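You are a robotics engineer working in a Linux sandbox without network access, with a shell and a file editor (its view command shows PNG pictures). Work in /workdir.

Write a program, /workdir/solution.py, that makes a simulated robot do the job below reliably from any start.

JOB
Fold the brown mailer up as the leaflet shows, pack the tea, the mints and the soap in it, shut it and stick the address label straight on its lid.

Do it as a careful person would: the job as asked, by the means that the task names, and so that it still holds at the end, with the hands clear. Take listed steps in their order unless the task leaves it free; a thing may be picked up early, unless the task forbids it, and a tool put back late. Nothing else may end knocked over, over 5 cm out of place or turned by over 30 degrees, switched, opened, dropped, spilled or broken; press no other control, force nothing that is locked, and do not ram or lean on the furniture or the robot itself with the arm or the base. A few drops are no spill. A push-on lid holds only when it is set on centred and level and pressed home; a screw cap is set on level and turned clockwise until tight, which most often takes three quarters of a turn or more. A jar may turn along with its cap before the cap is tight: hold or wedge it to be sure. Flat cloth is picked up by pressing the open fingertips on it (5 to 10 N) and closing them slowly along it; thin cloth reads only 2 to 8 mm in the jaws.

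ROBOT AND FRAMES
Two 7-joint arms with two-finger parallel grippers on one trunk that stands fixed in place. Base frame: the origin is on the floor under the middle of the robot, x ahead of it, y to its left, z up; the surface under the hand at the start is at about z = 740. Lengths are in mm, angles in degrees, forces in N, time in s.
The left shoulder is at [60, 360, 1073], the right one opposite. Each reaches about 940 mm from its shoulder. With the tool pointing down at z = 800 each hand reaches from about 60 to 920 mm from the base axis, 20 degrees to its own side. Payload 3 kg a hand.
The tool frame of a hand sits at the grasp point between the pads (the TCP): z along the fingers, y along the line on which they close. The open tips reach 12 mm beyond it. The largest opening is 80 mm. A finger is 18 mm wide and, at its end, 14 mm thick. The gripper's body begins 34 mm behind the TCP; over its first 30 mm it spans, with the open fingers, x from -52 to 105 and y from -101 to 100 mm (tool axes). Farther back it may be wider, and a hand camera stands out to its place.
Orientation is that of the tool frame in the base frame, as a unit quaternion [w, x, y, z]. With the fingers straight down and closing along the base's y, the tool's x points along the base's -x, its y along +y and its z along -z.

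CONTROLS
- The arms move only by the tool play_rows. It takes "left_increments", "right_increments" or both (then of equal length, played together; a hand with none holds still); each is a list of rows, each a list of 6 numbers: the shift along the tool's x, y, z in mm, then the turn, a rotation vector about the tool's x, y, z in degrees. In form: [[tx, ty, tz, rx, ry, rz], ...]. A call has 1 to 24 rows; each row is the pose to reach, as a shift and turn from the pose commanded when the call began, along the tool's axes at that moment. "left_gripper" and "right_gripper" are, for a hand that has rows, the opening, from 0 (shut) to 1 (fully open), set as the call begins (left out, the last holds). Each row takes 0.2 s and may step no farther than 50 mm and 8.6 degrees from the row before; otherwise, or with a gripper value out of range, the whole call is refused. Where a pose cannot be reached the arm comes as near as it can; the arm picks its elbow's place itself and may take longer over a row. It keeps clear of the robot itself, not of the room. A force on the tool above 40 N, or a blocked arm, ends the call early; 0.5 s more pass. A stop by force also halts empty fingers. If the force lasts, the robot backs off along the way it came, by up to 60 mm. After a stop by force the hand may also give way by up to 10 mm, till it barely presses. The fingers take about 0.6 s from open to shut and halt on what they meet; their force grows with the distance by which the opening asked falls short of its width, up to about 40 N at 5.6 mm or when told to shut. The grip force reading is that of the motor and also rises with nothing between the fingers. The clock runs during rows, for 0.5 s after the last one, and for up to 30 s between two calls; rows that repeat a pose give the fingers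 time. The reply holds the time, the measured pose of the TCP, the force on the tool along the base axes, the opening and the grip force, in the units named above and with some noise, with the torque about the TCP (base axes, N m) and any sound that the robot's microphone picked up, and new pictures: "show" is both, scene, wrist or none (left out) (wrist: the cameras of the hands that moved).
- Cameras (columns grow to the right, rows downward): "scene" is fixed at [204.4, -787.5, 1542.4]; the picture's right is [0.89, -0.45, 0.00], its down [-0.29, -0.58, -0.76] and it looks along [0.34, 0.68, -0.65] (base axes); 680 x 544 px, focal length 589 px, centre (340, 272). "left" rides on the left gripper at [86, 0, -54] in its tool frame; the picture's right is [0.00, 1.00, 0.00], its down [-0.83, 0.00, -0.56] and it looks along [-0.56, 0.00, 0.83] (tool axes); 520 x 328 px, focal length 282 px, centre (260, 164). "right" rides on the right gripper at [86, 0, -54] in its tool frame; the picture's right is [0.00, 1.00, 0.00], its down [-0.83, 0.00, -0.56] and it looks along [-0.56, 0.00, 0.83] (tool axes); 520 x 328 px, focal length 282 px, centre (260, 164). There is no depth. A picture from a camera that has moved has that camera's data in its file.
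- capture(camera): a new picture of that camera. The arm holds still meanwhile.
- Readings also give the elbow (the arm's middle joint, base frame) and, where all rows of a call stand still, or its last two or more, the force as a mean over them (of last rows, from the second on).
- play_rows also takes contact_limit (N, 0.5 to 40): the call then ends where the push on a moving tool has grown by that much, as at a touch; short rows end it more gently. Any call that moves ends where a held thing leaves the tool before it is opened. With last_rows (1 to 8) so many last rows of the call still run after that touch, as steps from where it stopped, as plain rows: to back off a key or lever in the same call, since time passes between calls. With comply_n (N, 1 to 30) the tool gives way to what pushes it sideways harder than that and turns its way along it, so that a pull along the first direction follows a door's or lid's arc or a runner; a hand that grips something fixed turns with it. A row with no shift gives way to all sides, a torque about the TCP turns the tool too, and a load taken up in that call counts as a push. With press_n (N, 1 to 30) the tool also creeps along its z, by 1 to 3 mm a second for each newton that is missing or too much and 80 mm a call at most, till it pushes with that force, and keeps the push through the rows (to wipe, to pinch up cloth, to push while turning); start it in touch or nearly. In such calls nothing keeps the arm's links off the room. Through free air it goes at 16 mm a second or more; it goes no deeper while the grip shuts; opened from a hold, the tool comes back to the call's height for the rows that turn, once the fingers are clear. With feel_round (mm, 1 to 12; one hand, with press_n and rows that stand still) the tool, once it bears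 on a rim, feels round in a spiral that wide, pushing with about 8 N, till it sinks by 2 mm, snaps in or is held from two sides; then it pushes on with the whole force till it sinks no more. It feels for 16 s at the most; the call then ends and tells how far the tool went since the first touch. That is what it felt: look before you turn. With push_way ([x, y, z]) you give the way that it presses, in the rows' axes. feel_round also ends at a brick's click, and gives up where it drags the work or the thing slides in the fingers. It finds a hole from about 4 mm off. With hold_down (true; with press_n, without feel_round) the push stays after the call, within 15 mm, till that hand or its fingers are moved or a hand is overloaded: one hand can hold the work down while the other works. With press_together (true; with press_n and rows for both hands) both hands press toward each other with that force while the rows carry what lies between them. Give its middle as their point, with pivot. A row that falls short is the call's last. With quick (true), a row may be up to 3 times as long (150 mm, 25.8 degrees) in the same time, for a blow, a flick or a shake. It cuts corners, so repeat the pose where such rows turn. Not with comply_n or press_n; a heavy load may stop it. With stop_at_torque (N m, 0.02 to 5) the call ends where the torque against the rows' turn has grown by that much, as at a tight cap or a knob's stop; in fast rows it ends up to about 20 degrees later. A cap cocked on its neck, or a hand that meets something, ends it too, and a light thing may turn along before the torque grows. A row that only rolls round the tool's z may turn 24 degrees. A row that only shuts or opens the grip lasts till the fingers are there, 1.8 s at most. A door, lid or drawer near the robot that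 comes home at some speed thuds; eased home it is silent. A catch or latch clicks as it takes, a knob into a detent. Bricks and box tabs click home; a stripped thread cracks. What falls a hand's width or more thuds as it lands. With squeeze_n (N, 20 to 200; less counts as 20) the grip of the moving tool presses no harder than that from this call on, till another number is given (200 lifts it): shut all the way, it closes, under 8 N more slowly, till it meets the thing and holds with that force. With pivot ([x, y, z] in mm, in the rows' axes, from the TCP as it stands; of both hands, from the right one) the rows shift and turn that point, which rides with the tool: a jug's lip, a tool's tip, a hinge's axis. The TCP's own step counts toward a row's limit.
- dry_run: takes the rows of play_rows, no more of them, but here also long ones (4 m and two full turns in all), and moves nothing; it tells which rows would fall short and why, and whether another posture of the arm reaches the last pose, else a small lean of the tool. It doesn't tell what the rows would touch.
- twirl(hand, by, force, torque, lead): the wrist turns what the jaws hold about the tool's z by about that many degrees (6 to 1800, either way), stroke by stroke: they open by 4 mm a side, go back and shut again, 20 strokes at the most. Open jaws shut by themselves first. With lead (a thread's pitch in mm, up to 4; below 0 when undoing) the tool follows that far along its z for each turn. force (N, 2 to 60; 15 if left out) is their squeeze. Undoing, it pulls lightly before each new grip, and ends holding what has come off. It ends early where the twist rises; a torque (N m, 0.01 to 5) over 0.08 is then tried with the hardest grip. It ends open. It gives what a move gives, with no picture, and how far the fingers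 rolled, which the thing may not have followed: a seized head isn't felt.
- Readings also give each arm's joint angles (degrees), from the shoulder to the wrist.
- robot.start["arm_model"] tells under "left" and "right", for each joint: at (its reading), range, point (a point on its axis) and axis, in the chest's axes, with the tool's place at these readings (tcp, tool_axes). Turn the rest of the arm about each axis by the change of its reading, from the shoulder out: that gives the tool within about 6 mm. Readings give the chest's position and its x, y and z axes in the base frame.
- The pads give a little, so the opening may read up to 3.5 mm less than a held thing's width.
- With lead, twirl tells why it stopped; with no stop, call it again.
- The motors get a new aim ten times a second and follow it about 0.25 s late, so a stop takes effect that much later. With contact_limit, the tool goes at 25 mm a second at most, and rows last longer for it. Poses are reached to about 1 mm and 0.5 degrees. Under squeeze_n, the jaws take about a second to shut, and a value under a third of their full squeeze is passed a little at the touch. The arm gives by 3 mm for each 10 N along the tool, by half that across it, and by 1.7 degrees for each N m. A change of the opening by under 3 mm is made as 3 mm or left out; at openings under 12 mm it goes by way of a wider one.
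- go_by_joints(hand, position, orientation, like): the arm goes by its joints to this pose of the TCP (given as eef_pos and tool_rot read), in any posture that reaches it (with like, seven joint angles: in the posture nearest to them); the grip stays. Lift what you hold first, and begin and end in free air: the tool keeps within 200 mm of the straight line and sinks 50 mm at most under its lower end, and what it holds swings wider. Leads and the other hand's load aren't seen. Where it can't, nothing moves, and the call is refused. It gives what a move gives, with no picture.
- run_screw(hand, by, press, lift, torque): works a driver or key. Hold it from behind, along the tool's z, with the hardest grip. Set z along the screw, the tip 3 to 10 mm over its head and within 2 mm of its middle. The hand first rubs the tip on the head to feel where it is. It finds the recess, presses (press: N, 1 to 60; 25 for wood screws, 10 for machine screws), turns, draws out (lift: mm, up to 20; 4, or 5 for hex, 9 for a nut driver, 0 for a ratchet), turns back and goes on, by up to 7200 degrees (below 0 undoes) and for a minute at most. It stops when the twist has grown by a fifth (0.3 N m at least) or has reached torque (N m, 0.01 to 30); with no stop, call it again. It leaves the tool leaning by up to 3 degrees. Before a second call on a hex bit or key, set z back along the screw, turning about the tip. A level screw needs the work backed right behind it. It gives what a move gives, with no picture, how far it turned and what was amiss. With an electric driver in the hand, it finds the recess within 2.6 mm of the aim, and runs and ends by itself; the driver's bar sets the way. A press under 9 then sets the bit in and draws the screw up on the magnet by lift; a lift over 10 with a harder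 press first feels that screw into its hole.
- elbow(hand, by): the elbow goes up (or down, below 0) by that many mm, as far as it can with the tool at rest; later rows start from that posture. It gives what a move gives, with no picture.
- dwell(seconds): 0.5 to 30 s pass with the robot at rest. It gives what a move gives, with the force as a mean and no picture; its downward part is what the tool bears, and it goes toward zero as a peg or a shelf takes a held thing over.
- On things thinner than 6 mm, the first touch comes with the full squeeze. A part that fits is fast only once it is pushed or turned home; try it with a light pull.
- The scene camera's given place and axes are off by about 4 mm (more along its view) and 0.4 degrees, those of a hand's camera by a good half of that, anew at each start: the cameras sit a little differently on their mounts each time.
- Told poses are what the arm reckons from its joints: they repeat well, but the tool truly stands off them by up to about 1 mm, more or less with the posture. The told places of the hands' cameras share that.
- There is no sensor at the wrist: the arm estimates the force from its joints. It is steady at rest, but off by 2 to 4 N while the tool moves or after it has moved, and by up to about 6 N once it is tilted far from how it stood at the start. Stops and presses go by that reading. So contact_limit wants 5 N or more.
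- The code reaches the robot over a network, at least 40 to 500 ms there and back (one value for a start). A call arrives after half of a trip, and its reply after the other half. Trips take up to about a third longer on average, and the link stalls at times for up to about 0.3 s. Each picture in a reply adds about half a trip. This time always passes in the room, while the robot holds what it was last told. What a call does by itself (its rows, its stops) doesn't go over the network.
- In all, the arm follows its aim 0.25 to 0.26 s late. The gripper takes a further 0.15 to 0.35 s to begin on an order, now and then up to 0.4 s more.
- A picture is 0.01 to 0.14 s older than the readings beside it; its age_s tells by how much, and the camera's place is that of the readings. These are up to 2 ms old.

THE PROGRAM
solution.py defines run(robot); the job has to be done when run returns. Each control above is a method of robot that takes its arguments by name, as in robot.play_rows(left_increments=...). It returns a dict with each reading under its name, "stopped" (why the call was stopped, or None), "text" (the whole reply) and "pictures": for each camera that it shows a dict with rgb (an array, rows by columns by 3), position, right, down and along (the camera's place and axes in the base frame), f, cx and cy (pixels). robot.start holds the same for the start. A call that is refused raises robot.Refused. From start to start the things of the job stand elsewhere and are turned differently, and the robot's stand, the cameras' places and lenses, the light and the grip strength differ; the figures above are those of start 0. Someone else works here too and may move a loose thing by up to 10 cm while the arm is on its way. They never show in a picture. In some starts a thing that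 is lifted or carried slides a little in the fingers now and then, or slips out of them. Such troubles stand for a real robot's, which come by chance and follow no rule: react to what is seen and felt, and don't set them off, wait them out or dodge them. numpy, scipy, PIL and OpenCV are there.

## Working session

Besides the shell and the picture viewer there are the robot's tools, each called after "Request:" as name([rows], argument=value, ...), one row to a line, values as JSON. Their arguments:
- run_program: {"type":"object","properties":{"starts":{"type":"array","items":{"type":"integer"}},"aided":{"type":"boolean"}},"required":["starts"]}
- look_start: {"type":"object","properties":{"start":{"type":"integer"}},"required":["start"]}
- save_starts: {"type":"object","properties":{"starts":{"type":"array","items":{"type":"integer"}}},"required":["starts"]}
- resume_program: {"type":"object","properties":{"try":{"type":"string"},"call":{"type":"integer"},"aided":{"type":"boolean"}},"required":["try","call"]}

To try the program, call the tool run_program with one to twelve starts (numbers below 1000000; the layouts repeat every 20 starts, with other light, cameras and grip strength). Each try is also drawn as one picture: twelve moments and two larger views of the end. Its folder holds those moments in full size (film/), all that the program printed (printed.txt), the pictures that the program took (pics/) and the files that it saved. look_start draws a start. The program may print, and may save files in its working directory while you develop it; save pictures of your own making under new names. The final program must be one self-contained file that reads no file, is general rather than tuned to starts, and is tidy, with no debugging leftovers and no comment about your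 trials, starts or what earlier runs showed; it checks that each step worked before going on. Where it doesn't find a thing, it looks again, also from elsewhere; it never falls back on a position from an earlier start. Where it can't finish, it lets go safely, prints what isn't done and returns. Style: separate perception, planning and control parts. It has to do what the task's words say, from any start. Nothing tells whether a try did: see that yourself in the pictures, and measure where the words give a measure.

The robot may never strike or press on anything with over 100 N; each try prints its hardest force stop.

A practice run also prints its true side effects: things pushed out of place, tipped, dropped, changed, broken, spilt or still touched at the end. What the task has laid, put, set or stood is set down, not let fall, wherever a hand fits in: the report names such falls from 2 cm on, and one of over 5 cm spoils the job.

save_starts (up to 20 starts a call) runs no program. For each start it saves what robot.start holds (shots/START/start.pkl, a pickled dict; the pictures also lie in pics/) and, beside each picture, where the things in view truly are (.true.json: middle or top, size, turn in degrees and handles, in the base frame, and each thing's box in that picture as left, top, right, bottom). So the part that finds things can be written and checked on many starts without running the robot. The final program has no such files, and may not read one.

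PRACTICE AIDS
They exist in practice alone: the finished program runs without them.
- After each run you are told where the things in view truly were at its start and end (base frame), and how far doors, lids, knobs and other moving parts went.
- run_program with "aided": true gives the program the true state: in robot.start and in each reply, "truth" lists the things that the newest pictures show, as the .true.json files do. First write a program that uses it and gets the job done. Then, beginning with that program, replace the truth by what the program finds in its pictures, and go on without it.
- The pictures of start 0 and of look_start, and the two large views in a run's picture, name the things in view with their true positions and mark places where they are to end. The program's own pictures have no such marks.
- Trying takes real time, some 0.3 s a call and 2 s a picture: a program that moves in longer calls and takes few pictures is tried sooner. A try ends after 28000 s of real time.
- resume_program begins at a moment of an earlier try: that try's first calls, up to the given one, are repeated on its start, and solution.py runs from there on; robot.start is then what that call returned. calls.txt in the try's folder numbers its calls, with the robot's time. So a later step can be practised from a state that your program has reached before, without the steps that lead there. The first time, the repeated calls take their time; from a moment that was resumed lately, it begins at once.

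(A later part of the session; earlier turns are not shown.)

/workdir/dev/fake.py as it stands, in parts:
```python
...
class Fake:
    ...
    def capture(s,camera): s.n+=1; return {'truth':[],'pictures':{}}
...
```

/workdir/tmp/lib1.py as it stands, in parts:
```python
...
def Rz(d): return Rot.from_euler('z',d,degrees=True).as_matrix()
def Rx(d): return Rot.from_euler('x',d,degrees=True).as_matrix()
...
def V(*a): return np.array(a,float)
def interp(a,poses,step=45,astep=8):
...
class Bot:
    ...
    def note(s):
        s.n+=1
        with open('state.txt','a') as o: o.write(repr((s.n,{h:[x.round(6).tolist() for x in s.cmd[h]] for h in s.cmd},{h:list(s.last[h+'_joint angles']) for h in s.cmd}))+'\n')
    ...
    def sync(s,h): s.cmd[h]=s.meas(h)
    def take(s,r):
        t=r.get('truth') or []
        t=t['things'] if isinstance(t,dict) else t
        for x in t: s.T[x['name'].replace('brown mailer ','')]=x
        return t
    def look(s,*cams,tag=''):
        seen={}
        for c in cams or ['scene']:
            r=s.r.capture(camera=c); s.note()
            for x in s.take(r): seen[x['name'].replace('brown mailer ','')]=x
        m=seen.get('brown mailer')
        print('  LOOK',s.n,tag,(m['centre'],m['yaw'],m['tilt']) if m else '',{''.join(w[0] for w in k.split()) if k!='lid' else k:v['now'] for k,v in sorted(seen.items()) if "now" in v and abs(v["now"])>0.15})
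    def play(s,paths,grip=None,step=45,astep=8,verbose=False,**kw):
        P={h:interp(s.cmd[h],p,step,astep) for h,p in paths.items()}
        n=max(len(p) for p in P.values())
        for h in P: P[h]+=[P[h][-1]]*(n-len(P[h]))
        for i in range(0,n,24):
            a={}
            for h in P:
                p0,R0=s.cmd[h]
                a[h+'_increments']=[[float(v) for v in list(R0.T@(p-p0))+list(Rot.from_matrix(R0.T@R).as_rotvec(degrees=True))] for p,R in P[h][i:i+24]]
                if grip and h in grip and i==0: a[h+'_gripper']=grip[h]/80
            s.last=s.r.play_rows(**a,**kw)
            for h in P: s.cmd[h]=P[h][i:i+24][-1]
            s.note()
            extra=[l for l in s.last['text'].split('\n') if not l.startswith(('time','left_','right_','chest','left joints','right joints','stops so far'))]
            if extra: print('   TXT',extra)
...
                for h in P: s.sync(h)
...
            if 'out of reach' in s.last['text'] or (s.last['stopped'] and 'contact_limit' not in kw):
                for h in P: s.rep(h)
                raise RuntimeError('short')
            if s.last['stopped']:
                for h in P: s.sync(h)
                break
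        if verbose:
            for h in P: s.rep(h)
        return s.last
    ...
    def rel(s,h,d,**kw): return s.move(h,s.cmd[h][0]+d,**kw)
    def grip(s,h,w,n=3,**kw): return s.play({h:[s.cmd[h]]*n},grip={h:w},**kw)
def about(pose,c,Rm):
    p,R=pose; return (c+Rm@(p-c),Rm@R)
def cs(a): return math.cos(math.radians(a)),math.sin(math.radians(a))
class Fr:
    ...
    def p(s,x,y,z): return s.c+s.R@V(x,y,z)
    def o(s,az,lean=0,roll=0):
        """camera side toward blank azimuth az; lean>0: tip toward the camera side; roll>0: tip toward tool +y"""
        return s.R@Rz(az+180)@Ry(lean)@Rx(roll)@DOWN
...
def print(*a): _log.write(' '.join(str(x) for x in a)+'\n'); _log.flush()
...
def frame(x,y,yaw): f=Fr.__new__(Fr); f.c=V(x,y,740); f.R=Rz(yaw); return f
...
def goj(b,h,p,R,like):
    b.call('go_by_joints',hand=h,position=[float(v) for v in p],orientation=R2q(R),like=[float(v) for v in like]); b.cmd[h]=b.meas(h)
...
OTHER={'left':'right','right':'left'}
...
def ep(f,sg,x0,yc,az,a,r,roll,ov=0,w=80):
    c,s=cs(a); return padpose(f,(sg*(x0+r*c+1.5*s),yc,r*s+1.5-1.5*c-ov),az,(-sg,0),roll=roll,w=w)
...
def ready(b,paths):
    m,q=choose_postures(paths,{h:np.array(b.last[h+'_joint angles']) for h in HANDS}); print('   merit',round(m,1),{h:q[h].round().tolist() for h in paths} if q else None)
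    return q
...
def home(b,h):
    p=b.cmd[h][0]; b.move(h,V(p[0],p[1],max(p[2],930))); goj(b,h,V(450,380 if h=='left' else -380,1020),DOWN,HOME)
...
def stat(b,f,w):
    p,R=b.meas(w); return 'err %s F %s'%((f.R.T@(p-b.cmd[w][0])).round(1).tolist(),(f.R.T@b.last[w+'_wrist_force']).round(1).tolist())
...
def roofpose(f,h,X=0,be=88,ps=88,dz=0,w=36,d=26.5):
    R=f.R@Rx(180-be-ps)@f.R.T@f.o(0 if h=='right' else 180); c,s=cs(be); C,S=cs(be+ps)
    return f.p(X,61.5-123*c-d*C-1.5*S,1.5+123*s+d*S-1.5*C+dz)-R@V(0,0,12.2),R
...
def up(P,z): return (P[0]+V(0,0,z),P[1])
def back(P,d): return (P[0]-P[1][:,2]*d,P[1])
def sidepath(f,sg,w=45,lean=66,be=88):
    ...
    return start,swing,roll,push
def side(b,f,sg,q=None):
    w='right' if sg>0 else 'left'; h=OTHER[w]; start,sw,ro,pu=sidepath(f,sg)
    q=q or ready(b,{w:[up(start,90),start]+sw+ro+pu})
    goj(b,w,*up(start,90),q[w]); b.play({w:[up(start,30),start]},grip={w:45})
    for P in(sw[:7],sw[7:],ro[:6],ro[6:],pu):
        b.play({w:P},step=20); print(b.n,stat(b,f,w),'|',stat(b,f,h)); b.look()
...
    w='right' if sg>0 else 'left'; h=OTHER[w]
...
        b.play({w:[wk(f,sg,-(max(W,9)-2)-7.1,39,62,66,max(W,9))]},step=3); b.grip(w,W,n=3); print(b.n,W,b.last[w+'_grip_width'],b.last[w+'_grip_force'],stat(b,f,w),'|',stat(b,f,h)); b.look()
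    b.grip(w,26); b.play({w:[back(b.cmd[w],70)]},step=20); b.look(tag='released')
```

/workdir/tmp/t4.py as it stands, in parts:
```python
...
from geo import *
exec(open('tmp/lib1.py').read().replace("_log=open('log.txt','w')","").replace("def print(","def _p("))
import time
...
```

```bash
cd /workdir
python - <<'E'
s=open('tmp/lib1.py').read()
s=s.replace("""            if 'out of reach' in s.last['text'] or (s.last['stopped'] and 'contact_limit' not in kw):""","""            if s.last['stopped'] and 'held thing' in s.last['text']:
                for h in P: s.sync(h)
                return s.play({h:P[h][i:][-1:] if n-i<=4 else P[h][i+int(np.argmin([np.linalg.norm(x[0]-s.cmd[h][0]) for x in P[h][i:i+24]])):] for h in P},step=step,astep=astep,**kw)
            if 'out of reach' in s.last['text'] or (s.last['stopped'] and 'contact_limit' not in kw):""")
s=s.replace("""    for W in(34,23,13,0):
        b.play""","""    squeeze(b,f,sg,(34,23,13,0))
def squeeze(b,f,sg,Ws):
    w='right' if sg>0 else 'left'; h=OTHER[w]
    for W in Ws:
        b.play""")
open('tmp/lib1.py','w').write(s)
E
grep -c . runs/051*/state.txt; tail -1 runs/051*/state.txt | cut -c1-80
./mk 051 160 <<'E'
def run(robot):
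    b=Bot(robot); g=frame(435.5-61.5,0,-90); b.sync('left')
    squeeze(b,g,-1,(13,0)); b.look('left')
E
python dev/fake.py 9
```

```text
27
(160, {'left': [[485.645255, 93.7, 806.962187], [[-0.406737, 0.0, -0.913545], [0
calls 170 flagged 5
[call 161] gap (17.5, 'body', 'tip') low (37.3, 'lamp', 'left') short 0.0 {'l': [8, 56, 18, 84, 11, 104, 24]}
[call 162] gap (17.5, 'body', 'tip') low (37.3, 'lamp', 'left') short 0.0 {'l': [8, 56, 18, 84, 11, 104, 24]}
[call 164] gap (17.5, 'body', 'tip') low (37.3, 'lamp', 'left') short 0.0 {'l': [8, 55, 18, 84, 11, 104, 24]}
[call 165] gap (17.5, 'body', 'tip') low (37.3, 'lamp', 'left') short 0.0 {'l': [8, 55, 18, 84, 11, 104, 24]}
```

Request:
resume_program(try="051_start9", call=160, aided=true)

```text
start 9: the program ran to its end; ended at 288 s after 10 calls; force stops 0; side effects: wo box front is still touched; picture: runs/052_start9/film.png
truly, at the start (base frame, mm): brown mailer middle [424.0, -83.0, 741.0], turned -100.0 degrees; tea middle [649.0, 225.0, 750.0], turned 138.0 degrees; brown mailer inside top [428.0, -83.0, 743.0], turned -100.0 degrees; mints middle [349.0, 289.0, 749.0], turned -126.0 degrees; soap middle [568.0, 356.0, 750.0], turned -34.0 degrees; address label middle [539.0, -387.0, 815.0], turned -125.0 degrees; brown mailer left inner wall middle [460.0, 121.0, 741.0], turned to 0.0 degrees (shut 90.0, open 0.0); brown mailer left wall top middle [453.0, 87.0, 741.0], turned to 0.0 degrees (shut 90.0, open 0.0); brown mailer left outer wall middle [447.0, 51.0, 741.0], turned to 0.0 degrees (shut 90.0, open 0.0); brown mailer left back ear middle [537.0, 27.0, 741.0], turned to 0.0 degrees (shut 90.0, open 0.0); brown mailer right lid wing middle [588.0, -229.0, 741.0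], turned to 0.0 degrees (shut 90.0, open 0.0); brown mailer left front ear middle [354.0, 59.0, 741.0], turned to -0.0 degrees (shut 90.0, open 0.0); brown mailer lid middle [607.0, -115.0, 741.0], turned to -0.0 degrees (shut 90.0, open 0.0); brown mailer tuck flap middle [695.0, -130.0, 741.0], turned to -0.0 degrees (shut 90.0, open 0.0); label feeder middle [573.0, -411.0, 777.0], turned -125.0 degrees; brown mailer right back ear middle [493.0, -224.0, 741.0], turned to 0.0 degrees (shut 90.0, open 0.0)
truly, at the end (base frame, mm): brown mailer middle [435.0, 2.0, 803.0], turned -90.0 degrees; tea middle [649.0, 225.0, 750.0], turned 138.0 degrees; brown mailer inside top [436.0, 2.0, 799.0], turned -90.0 degrees; mints middle [349.0, 289.0, 749.0], turned -126.0 degrees; address label middle [539.0, -387.0, 815.0], turned -125.0 degrees; brown mailer front wall middle [465.0, 2.0, 866.0], turned to 88.4 degrees (shut 90.0, open 0.0); brown mailer left inner wall middle [509.0, 117.0, 805.0], turned to 38.7 degrees (shut 90.0, open 0.0); brown mailer left wall top middle [489.0, 145.0, 804.0], turned to 56.6 degrees (shut 90.0, open 0.0); brown mailer left front ear middle [465.0, 102.0, 839.0], turned to 88.8 degrees (shut 90.0, open 0.0); brown mailer left lid wing middle [562.0, 119.0, 742.0], turned to 0.1 degrees (shut 90.0, open 0.0); brown mailer left outer wall middle [460.0, 126.0, 804.0], turned to 51.4 degrees (shut 90.0, open 0.0); brown mailer right front ear middle [466.0, -98.0, 839.0], turned to 88.8 degrees (shut 90.0, open 0.0); brown mailer lid middle [561.0, 2.0, 742.0], turned to -0.0 degrees (shut 90.0, open 0.0); brown mailer back wall middle [469.0, 2.0, 741.0], turned to 88.6 degrees (shut 90.0, open 0.0); brown mailer right back ear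 middle [468.0, -98.0, 769.0], turned to 89.6 degrees (shut 90.0, open 0.0); brown mailer right outer wall middle [435.0, -134.0, 803.0], turned to 0.4 degrees (shut 90.0, open 0.0)
truly, parts that move: brown mailer left inner wall turns from 90 (shut) to 0 (open) degrees: 0 at the start, 0 to 72.5 on the way, 38.7 at the end; brown mailer left wall top turns from 90 (shut) to 0 (open) degrees: 0 at the start, 0 to 98.8 on the way, 56.6 at the end; brown mailer left outer wall turns from 90 (shut) to 0 (open) degrees: 0 at the start, 0 to 90.4 on the way, 51.4 at the end; brown mailer left back ear turns from 90 (shut) to 0 (open) degrees: 0 at the start, 0 to 90.3 on the way, 89 at the end; brown mailer right lid wing turns from 90 (shut) to 0 (open) degrees: 0 at the start, 0 to 0 on the way, 0 at the end; brown mailer left front ear turns from 90 (shut) to 0 (open) degrees: -0 at the start, -0 to 90.6 on the way, 88.8 at the end; brown mailer lid turns from 90 (shut) to 0 (open) degrees: -0 at the start, -0 to 0.2 on the way, -0 at the end; brown mailer tuck flap turns from 90 (shut) to 0 (open) degrees: -0 at the start, -0 to -0 on the way, -0 at the end
```

```bash
cd /workdir; cat runs/052*/log.txt; ls runs/052*/pics
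```

```text
162 13 18.2 18.2 err [0.6, -0.2, 0.1] F [3.4, -1.8, 5.2] | err [-1.9, -0.3, 0.2] F [3.2, -0.3, 22.8]
  LOOK 163  ([435.0, 1.0, 803.0], -90.0, 89) {'bw': 88.8, 'fw': 88.3, 'lbe': 89.5, 'lfe': 89.5, 'liw': 66.3, 'low': 89.1, 'lwt': 95.8, 'rbe': 89.6, 'rfe': 88.8, 'row': 0.4}
165 0 16.9 30.7 err [1.8, 0.1, 0.3] F [6.1, -0.8, 5.3] | err [-2.3, -0.5, 0.2] F [2.4, -0.4, 22.7]
  LOOK 166  ([435.0, 2.0, 803.0], -90.0, 89) {'bw': 88.7, 'fw': 88.3, 'lbe': 89.5, 'lfe': 89.5, 'liw': 72.5, 'low': 89.1, 'lwt': 91.3, 'rbe': 89.6, 'rfe': 88.8, 'row': 0.4}
  LOOK 169 released ([435.0, 2.0, 803.0], -90.0, 89) {'bw': 88.6, 'fw': 88.4, 'lbe': 89.0, 'lfe': 88.8, 'liw': 38.7, 'low': 51.4, 'lwt': 56.6, 'rbe': 89.6, 'rfe': 88.8, 'row': 0.4}
  LOOK 170  ([435.0, 2.0, 803.0], -90.0, 89) {'bw': 88.6, 'fw': 88.4, 'lfe': 88.8, 'liw': 38.7, 'low': 51.4, 'lwt': 56.6, 'rbe': 89.6, 'rfe': 88.8, 'row': 0.4}
199_scene.json
199_scene.png
202_scene.json
202_scene.png
205_scene.json
205_scene.png
206_left.json
206_left.png
```

```bash
cd /workdir
cat >> tmp/lib1.py <<'E'
def strad(f,sg,w,yaw=0,d=39,z=62,lean=66,o=1.5):
    """pose with the outer pad's tip edge on the outer wall"""
    R=f.R@Rz(sg*yaw)@f.R.T@f.o(-90,lean); t=1 if R[:,1]@f.R@V(sg,0,0)>0 else -1
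    return f.p(sg*(103.2+o+17*max(0,cs(yaw)[1])),61.5+d,z)-R@V(0,t*w/2,12.2),R
def short(b,*keys): b.take(b.r.capture(camera='scene')); b.note(); return [b.T[k]['now'] for k in keys],b.T['brown mailer']['centre'][:2],b.T['brown mailer']['yaw']
E
./mk 052 166 <<'E'
def run(robot):
    b=Bot(robot); g=frame(435.5-61.5,1.5,-90); w='left'; h='right'
    for y in (-4,-8,-12,-16,0,8,0,-8,-14,0):
        b.play({w:[strad(g,-1,b.last[w+'_grip_width'],y)]},astep=1.5,step=2); print(b.n,y,b.last[w+'_grip_width'],b.last[w+'_grip_force'],stat(b,g,w),'|',stat(b,g,h),short(b,'left outer wall','left wall top','left inner wall') if b.last['time'] else '')
    b.grip(w,26); b.look()
E
python dev/fake.py 9
```

```text
calls 178 flagged 11
[call 172] gap (9.3, 'l5c', 'cable') low (37.4, 'lamp', 'left') short 0.0 {'l': [13, 59, 19, 77, 7, 108, 23]}
[call 173] gap (13.0, 'cam', 'lamp') low (37.4, 'lamp', 'left') short 0.0 {'l': [11, 58, 19, 79, 12, 104, 26]}
[call 171] gap (14.6, 'cam', 'lamp') low (37.4, 'lamp', 'left') short 0.0 {'l': [11, 58, 19, 79, 12, 104, 26]}
[call 176] gap (14.6, 'cam', 'lamp') low (37.4, 'lamp', 'left') short 0.0 {'l': [11, 58, 19, 79, 12, 104, 26]}
```

Request:
resume_program(try="052_start9", call=166, aided=true)

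```text
start 9: the program crashed; ended at 286 s after 2 calls; force stops 0; side effects: wo box front is still touched; wo box left side is still touched; wo box left inner is still touched; picture: runs/053_start9/film.png
truly, at the start (base frame, mm): brown mailer middle [424.0, -83.0, 741.0], turned -100.0 degrees; tea middle [649.0, 225.0, 750.0], turned 138.0 degrees; brown mailer inside top [428.0, -83.0, 743.0], turned -100.0 degrees; mints middle [349.0, 289.0, 749.0], turned -126.0 degrees; soap middle [568.0, 356.0, 750.0], turned -34.0 degrees; address label middle [539.0, -387.0, 815.0], turned -125.0 degrees; brown mailer left inner wall middle [460.0, 121.0, 741.0], turned to 0.0 degrees (shut 90.0, open 0.0); brown mailer left wall top middle [453.0, 87.0, 741.0], turned to 0.0 degrees (shut 90.0, open 0.0); brown mailer left outer wall middle [447.0, 51.0, 741.0], turned to 0.0 degrees (shut 90.0, open 0.0); brown mailer left back ear middle [537.0, 27.0, 741.0], turned to 0.0 degrees (shut 90.0, open 0.0); brown mailer right lid wing middle [588.0, -229.0, 741.0], turned to 0.0 degrees (shut 90.0, open 0.0); brown mailer left front ear middle [354.0, 59.0, 741.0], turned to -0.0 degrees (shut 90.0, open 0.0); brown mailer lid middle [607.0, -115.0, 741.0], turned to -0.0 degrees (shut 90.0, open 0.0); brown mailer tuck flap middle [695.0, -130.0, 741.0], turned to -0.0 degrees (shut 90.0, open 0.0); label feeder middle [573.0, -411.0, 777.0], turned -125.0 degrees; brown mailer right back ear middle [493.0, -224.0, 741.0], turned to 0.0 degrees (shut 90.0, open 0.0)
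truly, at the end (base frame, mm): brown mailer middle [435.0, 2.0, 803.0], turned -90.0 degrees; tea middle [649.0, 225.0, 750.0], turned 138.0 degrees; mints middle [349.0, 289.0, 749.0], turned -126.0 degrees; address label middle [539.0, -387.0, 815.0], turned -125.0 degrees; brown mailer front wall middle [466.0, 2.0, 866.0], turned to 88.1 degrees (shut 90.0, open 0.0); brown mailer left outer wall middle [467.0, 106.0, 804.0], turned to 89.0 degrees (shut 90.0, open 0.0); brown mailer left front ear middle [466.0, 102.0, 839.0], turned to 89.5 degrees (shut 90.0, open 0.0); brown mailer left lid wing middle [562.0, 118.0, 742.0], turned to 0.1 degrees (shut 90.0, open 0.0); brown mailer right front ear middle [467.0, -99.0, 839.0], turned to 88.8 degrees (shut 90.0, open 0.0); brown mailer back wall middle [469.0, 2.0, 741.0], turned to 88.8 degrees (shut 90.0, open 0.0); brown mailer lid middle [561.0, 2.0, 742.0], turned to -0.0 degrees (shut 90.0, open 0.0); brown mailer right back ear middle [468.0, -98.0, 769.0], turned to 89.6 degrees (shut 90.0, open 0.0); brown mailer right outer wall middle [436.0, -134.0, 803.0], turned to 0.4 degrees (shut 90.0, open 0.0); brown mailer tuck flap middle [650.0, 2.0, 742.0], turned to -0.0 degrees (shut 90.0, open 0.0); brown mailer right lid wing middle [562.0, -114.0, 742.0], turned to 0.1 degrees (shut 90.0, open 0.0); brown mailer right inner wall middle [436.0, -205.0, 803.0], turned to -0.0 degrees (shut 90.0, open 0.0)
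truly, parts that move: brown mailer left inner wall turns from 90 (shut) to 0 (open) degrees: 0 at the start, 0 to 0 on the way, 0 at the end; brown mailer left wall top turns from 90 (shut) to 0 (open) degrees: 0 at the start, 0 to 0 on the way, 0 at the end; brown mailer left outer wall turns from 90 (shut) to 0 (open) degrees: 0 at the start, 0 to 89.4 on the way, 89 at the end; brown mailer left back ear turns from 90 (shut) to 0 (open) degrees: 0 at the start, 0 to 0 on the way, 0 at the end; brown mailer right lid wing turns from 90 (shut) to 0 (open) degrees: 0 at the start, 0 to 0.1 on the way, 0.1 at the end; brown mailer left front ear turns from 90 (shut) to 0 (open) degrees: -0 at the start, -0 to 89.5 on the way, 89.5 at the end; brown mailer lid turns from 90 (shut) to 0 (open) degrees: -0 at the start, -0 to 0.2 on the way, -0 at the end; brown mailer tuck flap turns from 90 (shut) to 0 (open) degrees: -0 at the start, -0 to -0 on the way, -0 at the end
Traceback (most recent call last):
  File "solution.py", line 393, in run
    b.play({w:[strad(g,-1,b.last[w+'_grip_width'],y)]},astep=1.5,step=2); print(b.n,y,b.last[w+'_grip_width'],b.last[w+'_grip_force'],stat(b,g,w),'|',stat(b,g,h),short(b,'left outer wall','left wall top','left inner wall') if b.last['time'] else '')
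                                                                                                                                                                  ~~~~~^^^^^^^^^^^^^^^^^^^^^^^^^^^^^^^^^^^^^^^^^^^^^^^^^^^^^^^
  File "solution.py", line 388, in short
    def short(b,*keys): b.take(b.r.capture(camera='scene')); b.note(); return [b.T[k]['now'] for k in keys],b.T['brown mailer']['centre'][:2],b.T['brown mailer']['yaw']
                                                                               ~~~^^^
KeyError: 'left wall top'
```

```bash
cd /workdir; cat runs/053*/log.txt
```

```text
(no output)
```

```bash
cd /workdir; python - <<'E'
s=open('tmp/lib1.py').read(); i=s.index('def short(')
s=s[:i]+'''def short(b,cam,*keys):
    b.T={k:v for k,v in b.T.items() if 'now' not in v}; b.take(b.r.capture(camera=cam)); b.note(); m=b.T.get('brown mailer',{})
    return [b.T.get(k,{}).get('now') for k in keys],m.get('centre'),m.get('yaw')
'''
open('tmp/lib1.py','w').write(s)
E
./mk 052 166 <<'E'
def run(robot):
    b=Bot(robot); g=frame(435.5-61.5,1.5,-90); w='left'; h='right'
    for y in (-4,-8,-12,-16,0,8,0,-8,-14,0):
        b.play({w:[strad(g,-1,b.last[w+'_grip_width'],y)]},astep=1.5,step=2); print(b.n,y,b.last[w+'_grip_width'],b.last[w+'_grip_force'],stat(b,g,w),'|',stat(b,g,h),short(b,w,'left outer wall','left wall top','left inner wall'))
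    b.grip(w,26); b.look()
E
python dev/fake.py 9 | head -2
```

```text
calls 188 flagged 11
[call 177] gap (9.3, 'l5c', 'cable') low (37.4, 'lamp', 'left') short 0.0 {'l': [13, 59, 19, 77, 7, 108, 23]}
```

Request:
resume_program(try="052_start9", call=166, aided=true)

```text
start 9: the program ran to its end; ended at 305 s after 22 calls; force stops 0; side effects: wo box front is still touched; picture: runs/054_start9/film.png
truly, at the start (base frame, mm): brown mailer middle [424.0, -83.0, 741.0], turned -100.0 degrees; tea middle [649.0, 225.0, 750.0], turned 138.0 degrees; brown mailer inside top [428.0, -83.0, 743.0], turned -100.0 degrees; mints middle [349.0, 289.0, 749.0], turned -126.0 degrees; soap middle [568.0, 356.0, 750.0], turned -34.0 degrees; address label middle [539.0, -387.0, 815.0], turned -125.0 degrees; brown mailer left inner wall middle [460.0, 121.0, 741.0], turned to 0.0 degrees (shut 90.0, open 0.0); brown mailer left wall top middle [453.0, 87.0, 741.0], turned to 0.0 degrees (shut 90.0, open 0.0); brown mailer left outer wall middle [447.0, 51.0, 741.0], turned to 0.0 degrees (shut 90.0, open 0.0); brown mailer left back ear middle [537.0, 27.0, 741.0], turned to 0.0 degrees (shut 90.0, open 0.0); brown mailer right lid wing middle [588.0, -229.0, 741.0], turned to 0.0 degrees (shut 90.0, open 0.0); brown mailer left front ear middle [354.0, 59.0, 741.0], turned to -0.0 degrees (shut 90.0, open 0.0); brown mailer lid middle [607.0, -115.0, 741.0], turned to -0.0 degrees (shut 90.0, open 0.0); brown mailer tuck flap middle [695.0, -130.0, 741.0], turned to -0.0 degrees (shut 90.0, open 0.0); label feeder middle [573.0, -411.0, 777.0], turned -125.0 degrees; brown mailer right back ear middle [493.0, -224.0, 741.0], turned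 to 0.0 degrees (shut 90.0, open 0.0)
truly, at the end (base frame, mm): brown mailer middle [435.0, 2.0, 803.0], turned -89.0 degrees; tea middle [649.0, 225.0, 750.0], turned 138.0 degrees; mints middle [349.0, 289.0, 749.0], turned -126.0 degrees; address label middle [539.0, -387.0, 815.0], turned -125.0 degrees; brown mailer front wall middle [466.0, 2.0, 866.0], turned to 89.1 degrees (shut 90.0, open 0.0); brown mailer left outer wall middle [466.0, 106.0, 804.0], turned to 89.7 degrees (shut 90.0, open 0.0); brown mailer left front ear middle [465.0, 102.0, 838.0], turned to 89.6 degrees (shut 90.0, open 0.0); brown mailer left lid wing middle [561.0, 119.0, 742.0], turned to 0.1 degrees (shut 90.0, open 0.0); brown mailer right front ear middle [467.0, -98.0, 838.0], turned to 88.8 degrees (shut 90.0, open 0.0); brown mailer back wall middle [469.0, 2.0, 741.0], turned to 88.7 degrees (shut 90.0, open 0.0); brown mailer lid middle [561.0, 3.0, 742.0], turned to -0.0 degrees (shut 90.0, open 0.0); brown mailer right back ear middle [468.0, -98.0, 769.0], turned to 89.6 degrees (shut 90.0, open 0.0); brown mailer right outer wall middle [436.0, -134.0, 803.0], turned to 0.4 degrees (shut 90.0, open 0.0); brown mailer tuck flap middle [650.0, 4.0, 742.0], turned to -0.0 degrees (shut 90.0, open 0.0); brown mailer right lid wing middle [563.0, -113.0, 742.0], turned to 0.1 degrees (shut 90.0, open 0.0); brown mailer right inner wall middle [438.0, -205.0, 803.0], turned to -0.0 degrees (shut 90.0, open 0.0)
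truly, parts that move: brown mailer left inner wall turns from 90 (shut) to 0 (open) degrees: 0 at the start, 0 to 120.5 on the way, 102.5 at the end; brown mailer left wall top turns from 90 (shut) to 0 (open) degrees: 0 at the start, 0 to 0 on the way, 0 at the end; brown mailer left outer wall turns from 90 (shut) to 0 (open) degrees: 0 at the start, 0 to 90.4 on the way, 89.7 at the end; brown mailer left back ear turns from 90 (shut) to 0 (open) degrees: 0 at the start, 0 to 89.5 on the way, 89.5 at the end; brown mailer right lid wing turns from 90 (shut) to 0 (open) degrees: 0 at the start, 0 to 0.1 on the way, 0.1 at the end; brown mailer left front ear turns from 90 (shut) to 0 (open) degrees: -0 at the start, -0 to 90 on the way, 89.6 at the end; brown mailer lid turns from 90 (shut) to 0 (open) degrees: -0 at the start, -0 to -0 on the way, -0 at the end; brown mailer tuck flap turns from 90 (shut) to 0 (open) degrees: -0 at the start, -0 to -0 on the way, -0 at the end
```

```bash
cd /workdir; cat runs/054*/log.txt
```

```text
167 -4 14.8 25.7 err [-1.6, 0.2, 0.4] F [-1.9, -1.6, 4.3] | err [-2.0, -0.4, 0.2] F [3.1, -0.4, 24.9] ([89.0, None, None], [435.0, 2.0, 803.0], -90.0)
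169 -8 13.1 20.8 err [-1.6, 0.0, 0.3] F [-3.1, -0.1, 3.6] | err [-2.0, -0.5, 0.2] F [3.6, -0.7, 25.2] ([89.2, None, 94.0], [435.0, 2.0, 803.0], -90.0)
171 -12 13.3 21.4 err [-0.4, 0.0, 0.4] F [-0.3, 0.1, 7.1] | err [-2.0, -0.6, 0.2] F [3.5, -1.0, 25.3] ([89.6, None, 104.4], [435.0, 2.0, 803.0], -90.0)
173 -16 14.2 24.5 err [0.6, -0.0, 0.2] F [2.4, 1.8, 6.6] | err [-2.0, -0.6, 0.2] F [2.9, -0.9, 24.8] ([90.3, None, 118.4], [435.0, 2.0, 803.0], -90.0)
   TXT ['heard: click, click']
175 0 9.5 30.9 err [-2.4, 0.3, 0.1] F [-3.1, -2.1, 5.6] | err [-2.0, -0.3, 0.1] F [2.6, 0.1, 24.2] ([90.4, None, None], [435.0, 2.0, 803.0], -90.0)
177 8 10.8 30.9 err [0.7, 0.7, 0.3] F [2.1, 1.3, 4.2] | err [-2.0, -0.7, 0.1] F [2.3, -1.3, 24.8] ([90.4, None, None], [435.0, 2.0, 803.0], -90.0)
179 0 9.4 30.5 err [-1.1, 0.5, 0.1] F [-2.2, 0.7, 4.1] | err [-2.0, -0.4, 0.1] F [3.3, -0.2, 24.7] ([90.0, None, None], [435.0, 2.0, 803.0], -90.0)
181 -8 10.8 30.6 err [0.8, -0.5, 0.4] F [3.8, 0.6, 5.8] | err [-2.2, -0.6, 0.1] F [2.6, -0.6, 24.4] ([90.0, None, 111.5], [435.0, 2.0, 803.0], -90.0)
183 -14 12.7 31.1 err [1.0, -0.6, 0.4] F [5.6, -2.1, 6.6] | err [-2.3, -0.5, 0.1] F [2.3, -0.3, 24.7] ([90.4, None, 120.5], [435.0, 2.0, 803.0], -89.0)
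185 0 9.4 31.1 err [-2.1, -0.4, 0.2] F [-4.4, -4.2, 4.7] | err [-2.3, -0.1, 0.1] F [2.4, 0.4, 23.5] ([90.4, None, None], [435.0, 2.0, 803.0], -89.0)
  LOOK 188  ([435.0, 2.0, 803.0], -89.0, 89) {'bw': 88.7, 'fw': 89.1, 'lfe': 89.6, 'low': 89.7, 'rbe': 89.6, 'rfe': 88.8, 'row': 0.4}
```

```bash
cd /workdir
python - <<'E'
s=open('tmp/lib1.py').read(); i=s.index('def side(b'); j=s.index('def strad')
s=s[:i]+'''def press(b,h,F,poses=None,**kw):
    R=b.cmd[h][1]; b.play({h:poses or [b.cmd[h]]*8},press_n=F,hold_down=True,push_way=[float(v) for v in R.T@V(0,0,-1)],**kw); b.sync(h)
def lock(b,f,sg):
    w='right' if sg>0 else 'left'; h=OTHER[w]
    for k in range(3):
        b.play({w:[strad(f,sg,13,-14)]},grip={w:0},astep=2,step=3); t=b.last['text']; print(b.n,b.last[w+'_grip_width'],b.last[w+'_grip_force'],stat(b,f,w),'|',stat(b,f,h))
        b.play({w:[strad(f,sg,10,0),strad(f,sg,11,9)]},grip={w:0},astep=2,step=3); print(b.n,b.last[w+'_grip_width'],b.last[w+'_grip_force'],stat(b,f,w),'|',stat(b,f,h))
        if 'click' in t+b.last['text'] or not b.last['time']: break
    b.grip(w,30); b.play({w:[back(b.cmd[w],70)]},step=20); b.look(tag='released')
def side(b,f,sg,q=None):
    w='right' if sg>0 else 'left'; h=OTHER[w]; start,sw,ro,pu=sidepath(f,sg)
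    q=q or ready(b,{w:[up(start,90),start]+sw+ro+pu})
    goj(b,w,*up(start,90),q[w]); b.play({w:[up(start,30),start]},grip={w:45})
    b.play({w:sw+ro+pu},step=20); print(b.n,stat(b,f,w),'|',stat(b,f,h)); b.look()
    for W,y in((33,0),(23,4),(0,6)):
        b.play({w:[strad(f,sg,max(W,17),y,o=2)]},step=3,astep=3); b.grip(w,W,n=3); print(b.n,W,b.last[w+'_grip_width'],b.last[w+'_grip_force'],stat(b,f,w),'|',stat(b,f,h))
    lock(b,f,sg)
def wingpath(f,sg,yc=195,L=56,lift=20):
    e=lambda *a,**k:ep(f,sg,92,yc,90,*a,**k)
    p1=[e(7.5,L+12,25),e(7.5,L-4,25)]+[up(e(a,np.interp(a,[8,45],[L-5,L-10]),30),np.interp(a,[8,25],[lift*.4,lift+6])) for a in range(8,61,6)]
    out=[up(e(56,L+14,30),lift+6),up(e(35,L+14,30),lift),e(8,L+14,25)]
    p2=[e(7.5,L-4,25)]+[e(a,np.interp(a,[8,45,120,176],[L-5,L-10,L-10,L-5]),np.interp(a,[8,30,55,110],[25,35,35,18]),ov=np.interp(a,[150,176],[0,-3])) for a in [11,16,22,*range(30,173,8),176]]
    return p1,out,p2,[e(a,L-10,18) for a in range(160,69,-15)]
def wing(b,f,sg,q=None):
    w='right' if sg>0 else 'left'; h=OTHER[w]; p1,out,p2,p3=wingpath(f,sg); H=b.cmd[h]
    q=q or ready(b,{w:[up(p1[0],170)]+p1+p2})
    goj(b,w,*up(p1[0],170),q[w])
    T=lambda a:about(H,f.p(0,60,0),f.R@Rx(a)@f.R.T)
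    press(b,h,20,[T(a) for a in range(1,10)]); print(b.n,'tilt',stat(b,f,h)); b.look()
    b.play({w:[up(p1[0],20),p1[0]]},grip={w:80}); b.play({w:p1},step=8); print(b.n,stat(b,f,w),'|',stat(b,f,h)); b.look()
    b.play({w:out},step=20); press(b,h,24,[T(a) for a in range(8,-1,-1)]); b.look(tag='flat')
    b.play({w:p2},step=12); print(b.n,stat(b,f,w),'|',stat(b,f,h)); b.look()
    b.play({w:p3}); b.rel(w,V(0,0,130)); b.look(tag='rest')
def roofon(b,f,h,X,q):
    H=roofpose(f,h,X); goj(b,h,*up(H,90),q); b.play({h:[up(H,20),up(H,5)]},grip={h:36}); b.play({h:[up(H,-3)]},step=1.5)
'''+s[j:]
open('tmp/lib1.py','w').write(s)
E
./mk 054 188 <<'E'
def run(robot):
    b=Bot(robot); g=frame(435.5-61.5,2,-89.4); w='left'; h='right'
    b.grip(w,0); b.play({w:[strad(g,-1,11,9)]},grip={w:0},astep=2,step=3); b.grip(w,30); b.play({w:[back(b.cmd[w],70),up(back(b.cmd[w],90),60)]},step=20); b.look(w)
    H=roofpose(g,h,25); b.play({h:[up(b.cmd[h],15),up(H,15)]},step=8); b.look(tag='free'); b.play({h:[up(H,5),up(H,-3)]},step=2); press(b,h,24)
    wing(b,g,-1)
    home(b,w); home(b,h); b.look(tag='left done'); w,h=h,w
    H=roofpose(g,h,-25); start,sw,ro,pu=sidepath(g,1)
    q=ready(b,{h:[up(H,90),H],w:[up(start,90),start]+sw+ro+pu})
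    roofon(b,g,h,-25,q[h]); press(b,h,24); side(b,g,1,q); b.rel(w,V(20,0,70)); wing(b,g,1)
    home(b,w); home(b,h); b.look(tag='right done')
E
python dev/fake.py 9; grep merit log.txt
```

```text
calls 256 flagged 23
[call 247] gap (-12.3, 'body', 'l7b') low (16.2, 'shank', 'right') short 0.0 {'r': [-8, 49, 38, 114, -32, 21, -133]}
[call 207] gap (-12.2, 'l7b', 'body') low (16.2, 'shank', 'left') short 0.0 {'l': [-8, 48, 37, 116, -30, 19, -133]}
[call 249] gap (-7.6, 'body', 'l7b') low (30.5, 'shank', 'right') short 0.0 {'r': [-21, 42, 44, 123, -30, 22, -139]}
[call 209] gap (-7.5, 'body', 'body') low (30.5, 'shank', 'left') short 0.0 {'l': [-21, 41, 44, 124, -28, 21, -139]}
   merit -5.4 {'left': [-56.0, 35.0, 76.0, 131.0, -17.0, 33.0, -150.0]}
   merit 11.4 {'left': [31.0, 1.0, 9.0, 134.0, -4.0, 42.0, -46.0], 'right': [11.0, -18.0, 7.0, 160.0, 4.0, 38.0, 15.0]}
   merit -5.2 {'right': [-54.0, 36.0, 75.0, 130.0, -19.0, 34.0, -150.0]}
```

```bash
cd /workdir; cat >> tmp/lib1.py <<'E'
def ridge(f,X,d=12):
    R=f.o(-90,-20); return f.p(X,61.5+d,126.3)-R@V(8.8,0,12.2),R
def ridgeon(b,f,h,X,q):
    H=ridge(f,X); goj(b,h,*up(H,90),q); b.play({h:[up(H,20),up(H,5)]},grip={h:80}); b.play({h:[up(H,-3)]},step=1.5); press(b,h,22)
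E
./mk 054 188 <<'E'
def run(robot):
    b=Bot(robot); g=frame(435.5-61.5,2,-89.4); w='left'; h='right'
    b.grip(w,0); b.play({w:[strad(g,-1,11,9)]},grip={w:0},astep=2,step=3); b.grip(w,30); b.play({w:[back(b.cmd[w],70),up(back(b.cmd[w],90),60)]},step=20); b.look(w)
    home(b,w); home(b,h); b.look(tag='left done'); w,h=h,w
    H=ridge(g,-40); start,sw,ro,pu=sidepath(g,1)
    q=ready(b,{h:[up(H,90),H],w:[up(start,90),start]+sw+ro+pu})
    ridgeon(b,g,h,-40,q[h]); b.look(tag='held'); side(b,g,1,q); b.rel(w,V(20,0,70)); wing(b,g,1)
    home(b,w); home(b,h); b.look(tag='right done'); w,h=h,w
    H=ridge(g,40); p1,out,p2,p3=wingpath(g,-1)
    q=ready(b,{h:[up(H,90),H],w:[up(p1[0],170)]+p1+p2})
    ridgeon(b,g,h,40,q[h]); wing(b,g,-1,q); home(b,w); home(b,h); b.look(tag='wings done')
E
python dev/fake.py 9; grep merit log.txt
```

```text
calls 262 flagged 7
[call 190] gap (12.1, 'body', 'tip') low (37.4, 'lamp', 'left') short 0.0 {'l': [11, 57, 18, 81, 5, 107, 20]}
[call 191] gap (12.1, 'body', 'tip') low (37.4, 'lamp', 'left') short 0.0 {'l': [11, 57, 18, 81, 5, 107, 20]}
[call 230] gap (14.1, 'body', 'l5c') low (16.2, 'shank', 'right') short 0.0 {'r': [-31, 77, 66, 110, -78, 46, -110]}
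[call 192] gap (14.7, 'body', 'body') low (44.5, 'lamp', 'left') short 0.0 {'l': [14, 69, 18, 43, 6, 133, 24]}
   merit 11.4 {'left': [28.0, -4.0, 12.0, 144.0, -27.0, 27.0, 64.0], 'right': [11.0, -18.0, 7.0, 160.0, 4.0, 38.0, 15.0]}
   merit 8.0 {'right': [-60.0, 70.0, 87.0, 125.0, -61.0, 55.0, -124.0]}
   merit 8.6 {'right': [95.0, -5.0, -54.0, 143.0, -36.0, 29.0, 69.0], 'left': [-62.0, 70.0, 87.0, 127.0, -62.0, 54.0, -123.0]}
```

Request:
resume_program(try="054_start9", call=188, aided=true)

```text
start 9: the program ran to its end; ended at 441 s after 74 calls; force stops 0; side effects: none; picture: runs/055_start9/film.png
truly, at the start (base frame, mm): brown mailer middle [424.0, -83.0, 741.0], turned -100.0 degrees; tea middle [649.0, 225.0, 750.0], turned 138.0 degrees; brown mailer inside top [428.0, -83.0, 743.0], turned -100.0 degrees; mints middle [349.0, 289.0, 749.0], turned -126.0 degrees; soap middle [568.0, 356.0, 750.0], turned -34.0 degrees; address label middle [539.0, -387.0, 815.0], turned -125.0 degrees; brown mailer left inner wall middle [460.0, 121.0, 741.0], turned to 0.0 degrees (shut 90.0, open 0.0); brown mailer left wall top middle [453.0, 87.0, 741.0], turned to 0.0 degrees (shut 90.0, open 0.0); brown mailer left outer wall middle [447.0, 51.0, 741.0], turned to 0.0 degrees (shut 90.0, open 0.0); brown mailer left back ear middle [537.0, 27.0, 741.0], turned to 0.0 degrees (shut 90.0, open 0.0); brown mailer right lid wing middle [588.0, -229.0, 741.0], turned to 0.0 degrees (shut 90.0, open 0.0); brown mailer left front ear middle [354.0, 59.0, 741.0], turned to -0.0 degrees (shut 90.0, open 0.0); brown mailer lid middle [607.0, -115.0, 741.0], turned to -0.0 degrees (shut 90.0, open 0.0); brown mailer tuck flap middle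 [695.0, -130.0, 741.0], turned to -0.0 degrees (shut 90.0, open 0.0); label feeder middle [573.0, -411.0, 777.0], turned -125.0 degrees; brown mailer right back ear middle [493.0, -224.0, 741.0], turned to 0.0 degrees (shut 90.0, open 0.0)
truly, at the end (base frame, mm): brown mailer middle [435.0, 2.0, 803.0], turned -90.0 degrees; tea middle [649.0, 225.0, 750.0], turned 138.0 degrees; mints middle [349.0, 289.0, 749.0], turned -126.0 degrees; soap middle [568.0, 356.0, 750.0], turned -34.0 degrees; address label middle [539.0, -387.0, 815.0], turned -125.0 degrees; label feeder middle [573.0, -411.0, 777.0], turned -125.0 degrees; brown mailer left outer wall middle [468.0, 105.0, 803.0], turned to 89.7 degrees (shut 90.0, open 0.0); brown mailer right outer wall middle [468.0, -102.0, 803.0], turned to 89.7 degrees (shut 90.0, open 0.0); brown mailer left inner wall middle [469.0, 98.0, 803.0], turned to 99.3 degrees (shut 90.0, open 0.0); brown mailer left wall top middle [501.0, 102.0, 803.0], turned to 80.0 degrees (shut 90.0, open 0.0); brown mailer right wall top middle [501.0, -98.0, 803.0], turned to 80.2 degrees (shut 90.0, open 0.0); brown mailer right back ear middle [467.0, -98.0, 769.0], turned to 89.6 degrees (shut 90.0, open 0.0); brown mailer left lid wing middle [561.0, 94.0, 766.0], turned to 89.4 degrees (shut 90.0, open 0.0); brown mailer right lid wing middle [561.0, -90.0, 766.0], turned to 89.4 degrees (shut 90.0, open 0.0); brown mailer front wall middle [468.0, 2.0, 864.0], turned to 91.1 degrees (shut 90.0, open 0.0)
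truly, parts that move: brown mailer left inner wall turns from 90 (shut) to 0 (open) degrees: 0 at the start, 0 to 99.3 on the way, 99.3 at the end; brown mailer left wall top turns from 90 (shut) to 0 (open) degrees: 0 at the start, 0 to 80 on the way, 80 at the end; brown mailer left outer wall turns from 90 (shut) to 0 (open) degrees: 0 at the start, 0 to 90.4 on the way, 89.7 at the end; brown mailer left back ear turns from 90 (shut) to 0 (open) degrees: 0 at the start, 0 to 0 on the way, 0 at the end; brown mailer right lid wing turns from 90 (shut) to 0 (open) degrees: 0 at the start, 0 to 172 on the way, 89.4 at the end; brown mailer left front ear turns from 90 (shut) to 0 (open) degrees: -0 at the start, -0 to 90 on the way, 89.5 at the end; brown mailer lid turns from 90 (shut) to 0 (open) degrees: -0 at the start, -0.2 to 0.8 on the way, 0.1 at the end; brown mailer tuck flap turns from 90 (shut) to 0 (open) degrees: -0 at the start, -0 to 0.3 on the way, 0.3 at the end
```

```bash
cd /workdir; cat runs/055*/log.txt
```

```text
   TXT ['heard: click, click']
  LOOK 193  ([435.0, 2.0, 803.0], -89.0, 89) {'bw': 88.9, 'fw': 89.2, 'liw': 99.3, 'low': 89.6, 'lwt': 80.0, 'rbe': 89.6, 'rfe': 88.7, 'row': 0.4}
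  LOOK 198 left done ([434.0, 1.0, 803.0], -89.0, 89) {'fw': 89.3, 'liw': 99.3, 'low': 89.6, 'lwt': 80.0, 'rbe': 89.6, 'rfe': 88.7}
   merit 11.7 {'left': [28.0, -4.0, 12.0, 144.0, -27.0, 27.0, 64.0], 'right': [19.0, -18.0, -1.0, 160.0, -1.0, 38.0, 18.0]}
  LOOK 203 held ([435.0, 1.0, 803.0], -89.0, 90) {'bw': 90.1, 'fw': 91.2, 'liw': 99.3, 'low': 89.7, 'lwt': 80.0, 'rbe': 89.6, 'rfe': 88.7}
207 err [1.2, -0.4, -0.8] F [1.8, -0.2, -1.0] | err [0.1, -0.1, 0.0] F [-3.1, 2.2, 21.5]
  LOOK 208  ([435.0, 1.0, 803.0], -89.0, 90) {'bw': 90.1, 'fw': 91.2, 'liw': 99.3, 'low': 89.7, 'lwt': 80.0, 'rbe': 89.7, 'row': 90.2}
210 33 32.1 3.1 err [2.2, -0.4, -0.6] F [4.8, 0.9, -1.0] | err [0.2, -0.2, 0.0] F [-3.3, 1.6, 21.6]
212 23 23.5 2.5 err [1.3, -0.8, -0.5] F [2.3, -0.7, -1.6] | err [0.2, -0.1, 0.0] F [-2.8, 2.6, 21.4]
214 0 19.2 27.6 err [0.6, -0.6, -0.4] F [1.9, -1.2, -0.9] | err [0.7, -0.4, -0.1] F [-1.6, 2.7, 22.1]
215 12.3 31.2 err [2.1, -2.2, -0.6] F [7.2, -1.2, -0.6] | err [0.7, -0.7, -0.1] F [-2.8, 1.9, 22.2]
   TXT ['heard: click, click']
216 11.2 31.0 err [1.9, -0.4, -0.4] F [5.2, 1.1, -1.5] | err [0.6, -0.6, -0.1] F [-3.0, 1.7, 22.9]
  LOOK 219 released ([434.0, 0.0, 803.0], -89.0, 90) {'bw': 90.1, 'fw': 91.2, 'liw': 99.3, 'low': 89.8, 'lwt': 80.0, 'rbe': 89.8, 'row': 90.3, 'rwt': 80.1}
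   merit 7.4 {'right': [-60.0, 70.0, 87.0, 125.0, -61.0, 55.0, -124.0]}
222 tilt err [0.0, 0.0, 0.0] F [0.1, 0.1, 22.4]
  LOOK 223  ([424.0, 0.0, 802.0], -89.0, 80) {'bw': 90.1, 'fw': 91.2, 'liw': 99.3, 'low': 89.7, 'lwt': 80.0, 'rbe': 89.7, 'row': 90.1, 'rwt': 80.1}
225 err [-0.2, 0.5, -1.2] F [1.5, -1.9, -0.4] | err [-0.0, -0.3, -0.1] F [-0.1, -0.7, 19.6]
  LOOK 226  ([424.0, 0.0, 802.0], -89.0, 80) {'bw': 91.2, 'fw': 91.2, 'liw': 99.3, 'low': 89.7, 'lwt': 80.0, 'lid': 0.8, 'rbe': 89.7, 'rlw': 57.6}
  LOOK 229 flat ([435.0, 0.0, 803.0], -89.0, 90) {'bw': 90.7, 'fw': 91.2, 'liw': 99.3, 'low': 89.7, 'lwt': 80.0, 'lid': -0.2, 'rbe': 89.7, 'rlw': 26.1}
230 err [0.3, 0.2, 1.9] F [3.8, -2.4, 7.9] | err [0.0, 0.1, 0.0] F [0.8, -1.3, 23.4]
  LOOK 231  ([435.0, 0.0, 803.0], -89.0, 90) {'bw': 90.1, 'fw': 91.2, 'liw': 99.3, 'low': 89.7, 'lwt': 80.0, 'rbe': 89.7, 'rlw': 172.0, 'row': 89.9}
  LOOK 234 rest ([435.0, 0.0, 803.0], -89.0, 90) {'bw': 90.1, 'fw': 91.2, 'liw': 99.3, 'low': 89.7, 'lwt': 80.0, 'rbe': 89.7, 'rlw': 89.4, 'row': 89.9, 'rwt': 80.1}
  LOOK 239 right done ([434.0, 1.0, 803.0], -89.0, 90) {'fw': 91.2, 'liw': 99.3, 'low': 89.7, 'lwt': 80.0, 'rbe': 89.6, 'rlw': 89.4, 'row': 89.7, 'rwt': 80.1}
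   merit 8.6 {'right': [95.0, -5.0, -54.0, 143.0, -36.0, 29.0, 69.0], 'left': [-62.0, 70.0, 87.0, 127.0, -62.0, 54.0, -123.0]}
245 tilt err [0.0, 0.0, 0.0] F [2.0, -1.6, 20.0]
  LOOK 246  ([425.0, 1.0, 802.0], -89.0, 81) {'bw': 90.1, 'fw': 91.2, 'liw': 99.3, 'low': 89.7, 'lwt': 80.0, 'rbe': 89.6, 'rlw': 89.4, 'row': 89.7, 'rwt': 80.1}
248 err [-0.5, 0.4, 0.3] F [-0.4, 1.5, -1.1] | err [-0.1, -0.2, -0.1] F [1.3, -2.0, 20.9]
  LOOK 249  ([425.0, 2.0, 802.0], -90.0, 81) {'bw': 91.2, 'fw': 91.2, 'liw': 99.3, 'llw': 55.7, 'low': 89.7, 'lwt': 80.0, 'rbe': 89.6, 'row': 89.7, 'rwt': 80.2}
  LOOK 252 flat ([435.0, 2.0, 803.0], -90.0, 90) {'bw': 91.0, 'fw': 91.2, 'liw': 99.3, 'llw': 24.8, 'low': 89.7, 'lwt': 80.0, 'rbe': 89.6, 'row': 89.7, 'rwt': 80.2}
253 err [-1.2, 0.4, 1.8] F [-3.1, 1.2, 6.1] | err [-0.1, 0.1, 0.0] F [6.4, -0.7, 23.6]
  LOOK 254  ([435.0, 2.0, 803.0], -90.0, 90) {'bw': 90.1, 'fw': 91.2, 'liw': 99.3, 'llw': 172.0, 'lwt': 80.0, 'rbe': 89.6, 'rlw': 89.4, 'row': 89.7, 'rwt': 80.2, 'tf': 0.3}
  LOOK 257 rest ([435.0, 2.0, 803.0], -90.0, 90) {'bw': 90.1, 'fw': 91.2, 'liw': 99.3, 'llw': 89.4, 'low': 89.7, 'lwt': 80.0, 'rbe': 89.6, 'rlw': 89.4, 'row': 89.6, 'rwt': 80.2}
  LOOK 262 wings done ([435.0, 2.0, 803.0], -90.0, 90) {'fw': 91.1, 'liw': 99.3, 'llw': 89.4, 'low': 89.7, 'lwt': 80.0, 'rbe': 89.6, 'rlw': 89.4, 'row': 89.7, 'rwt': 80.2}
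```

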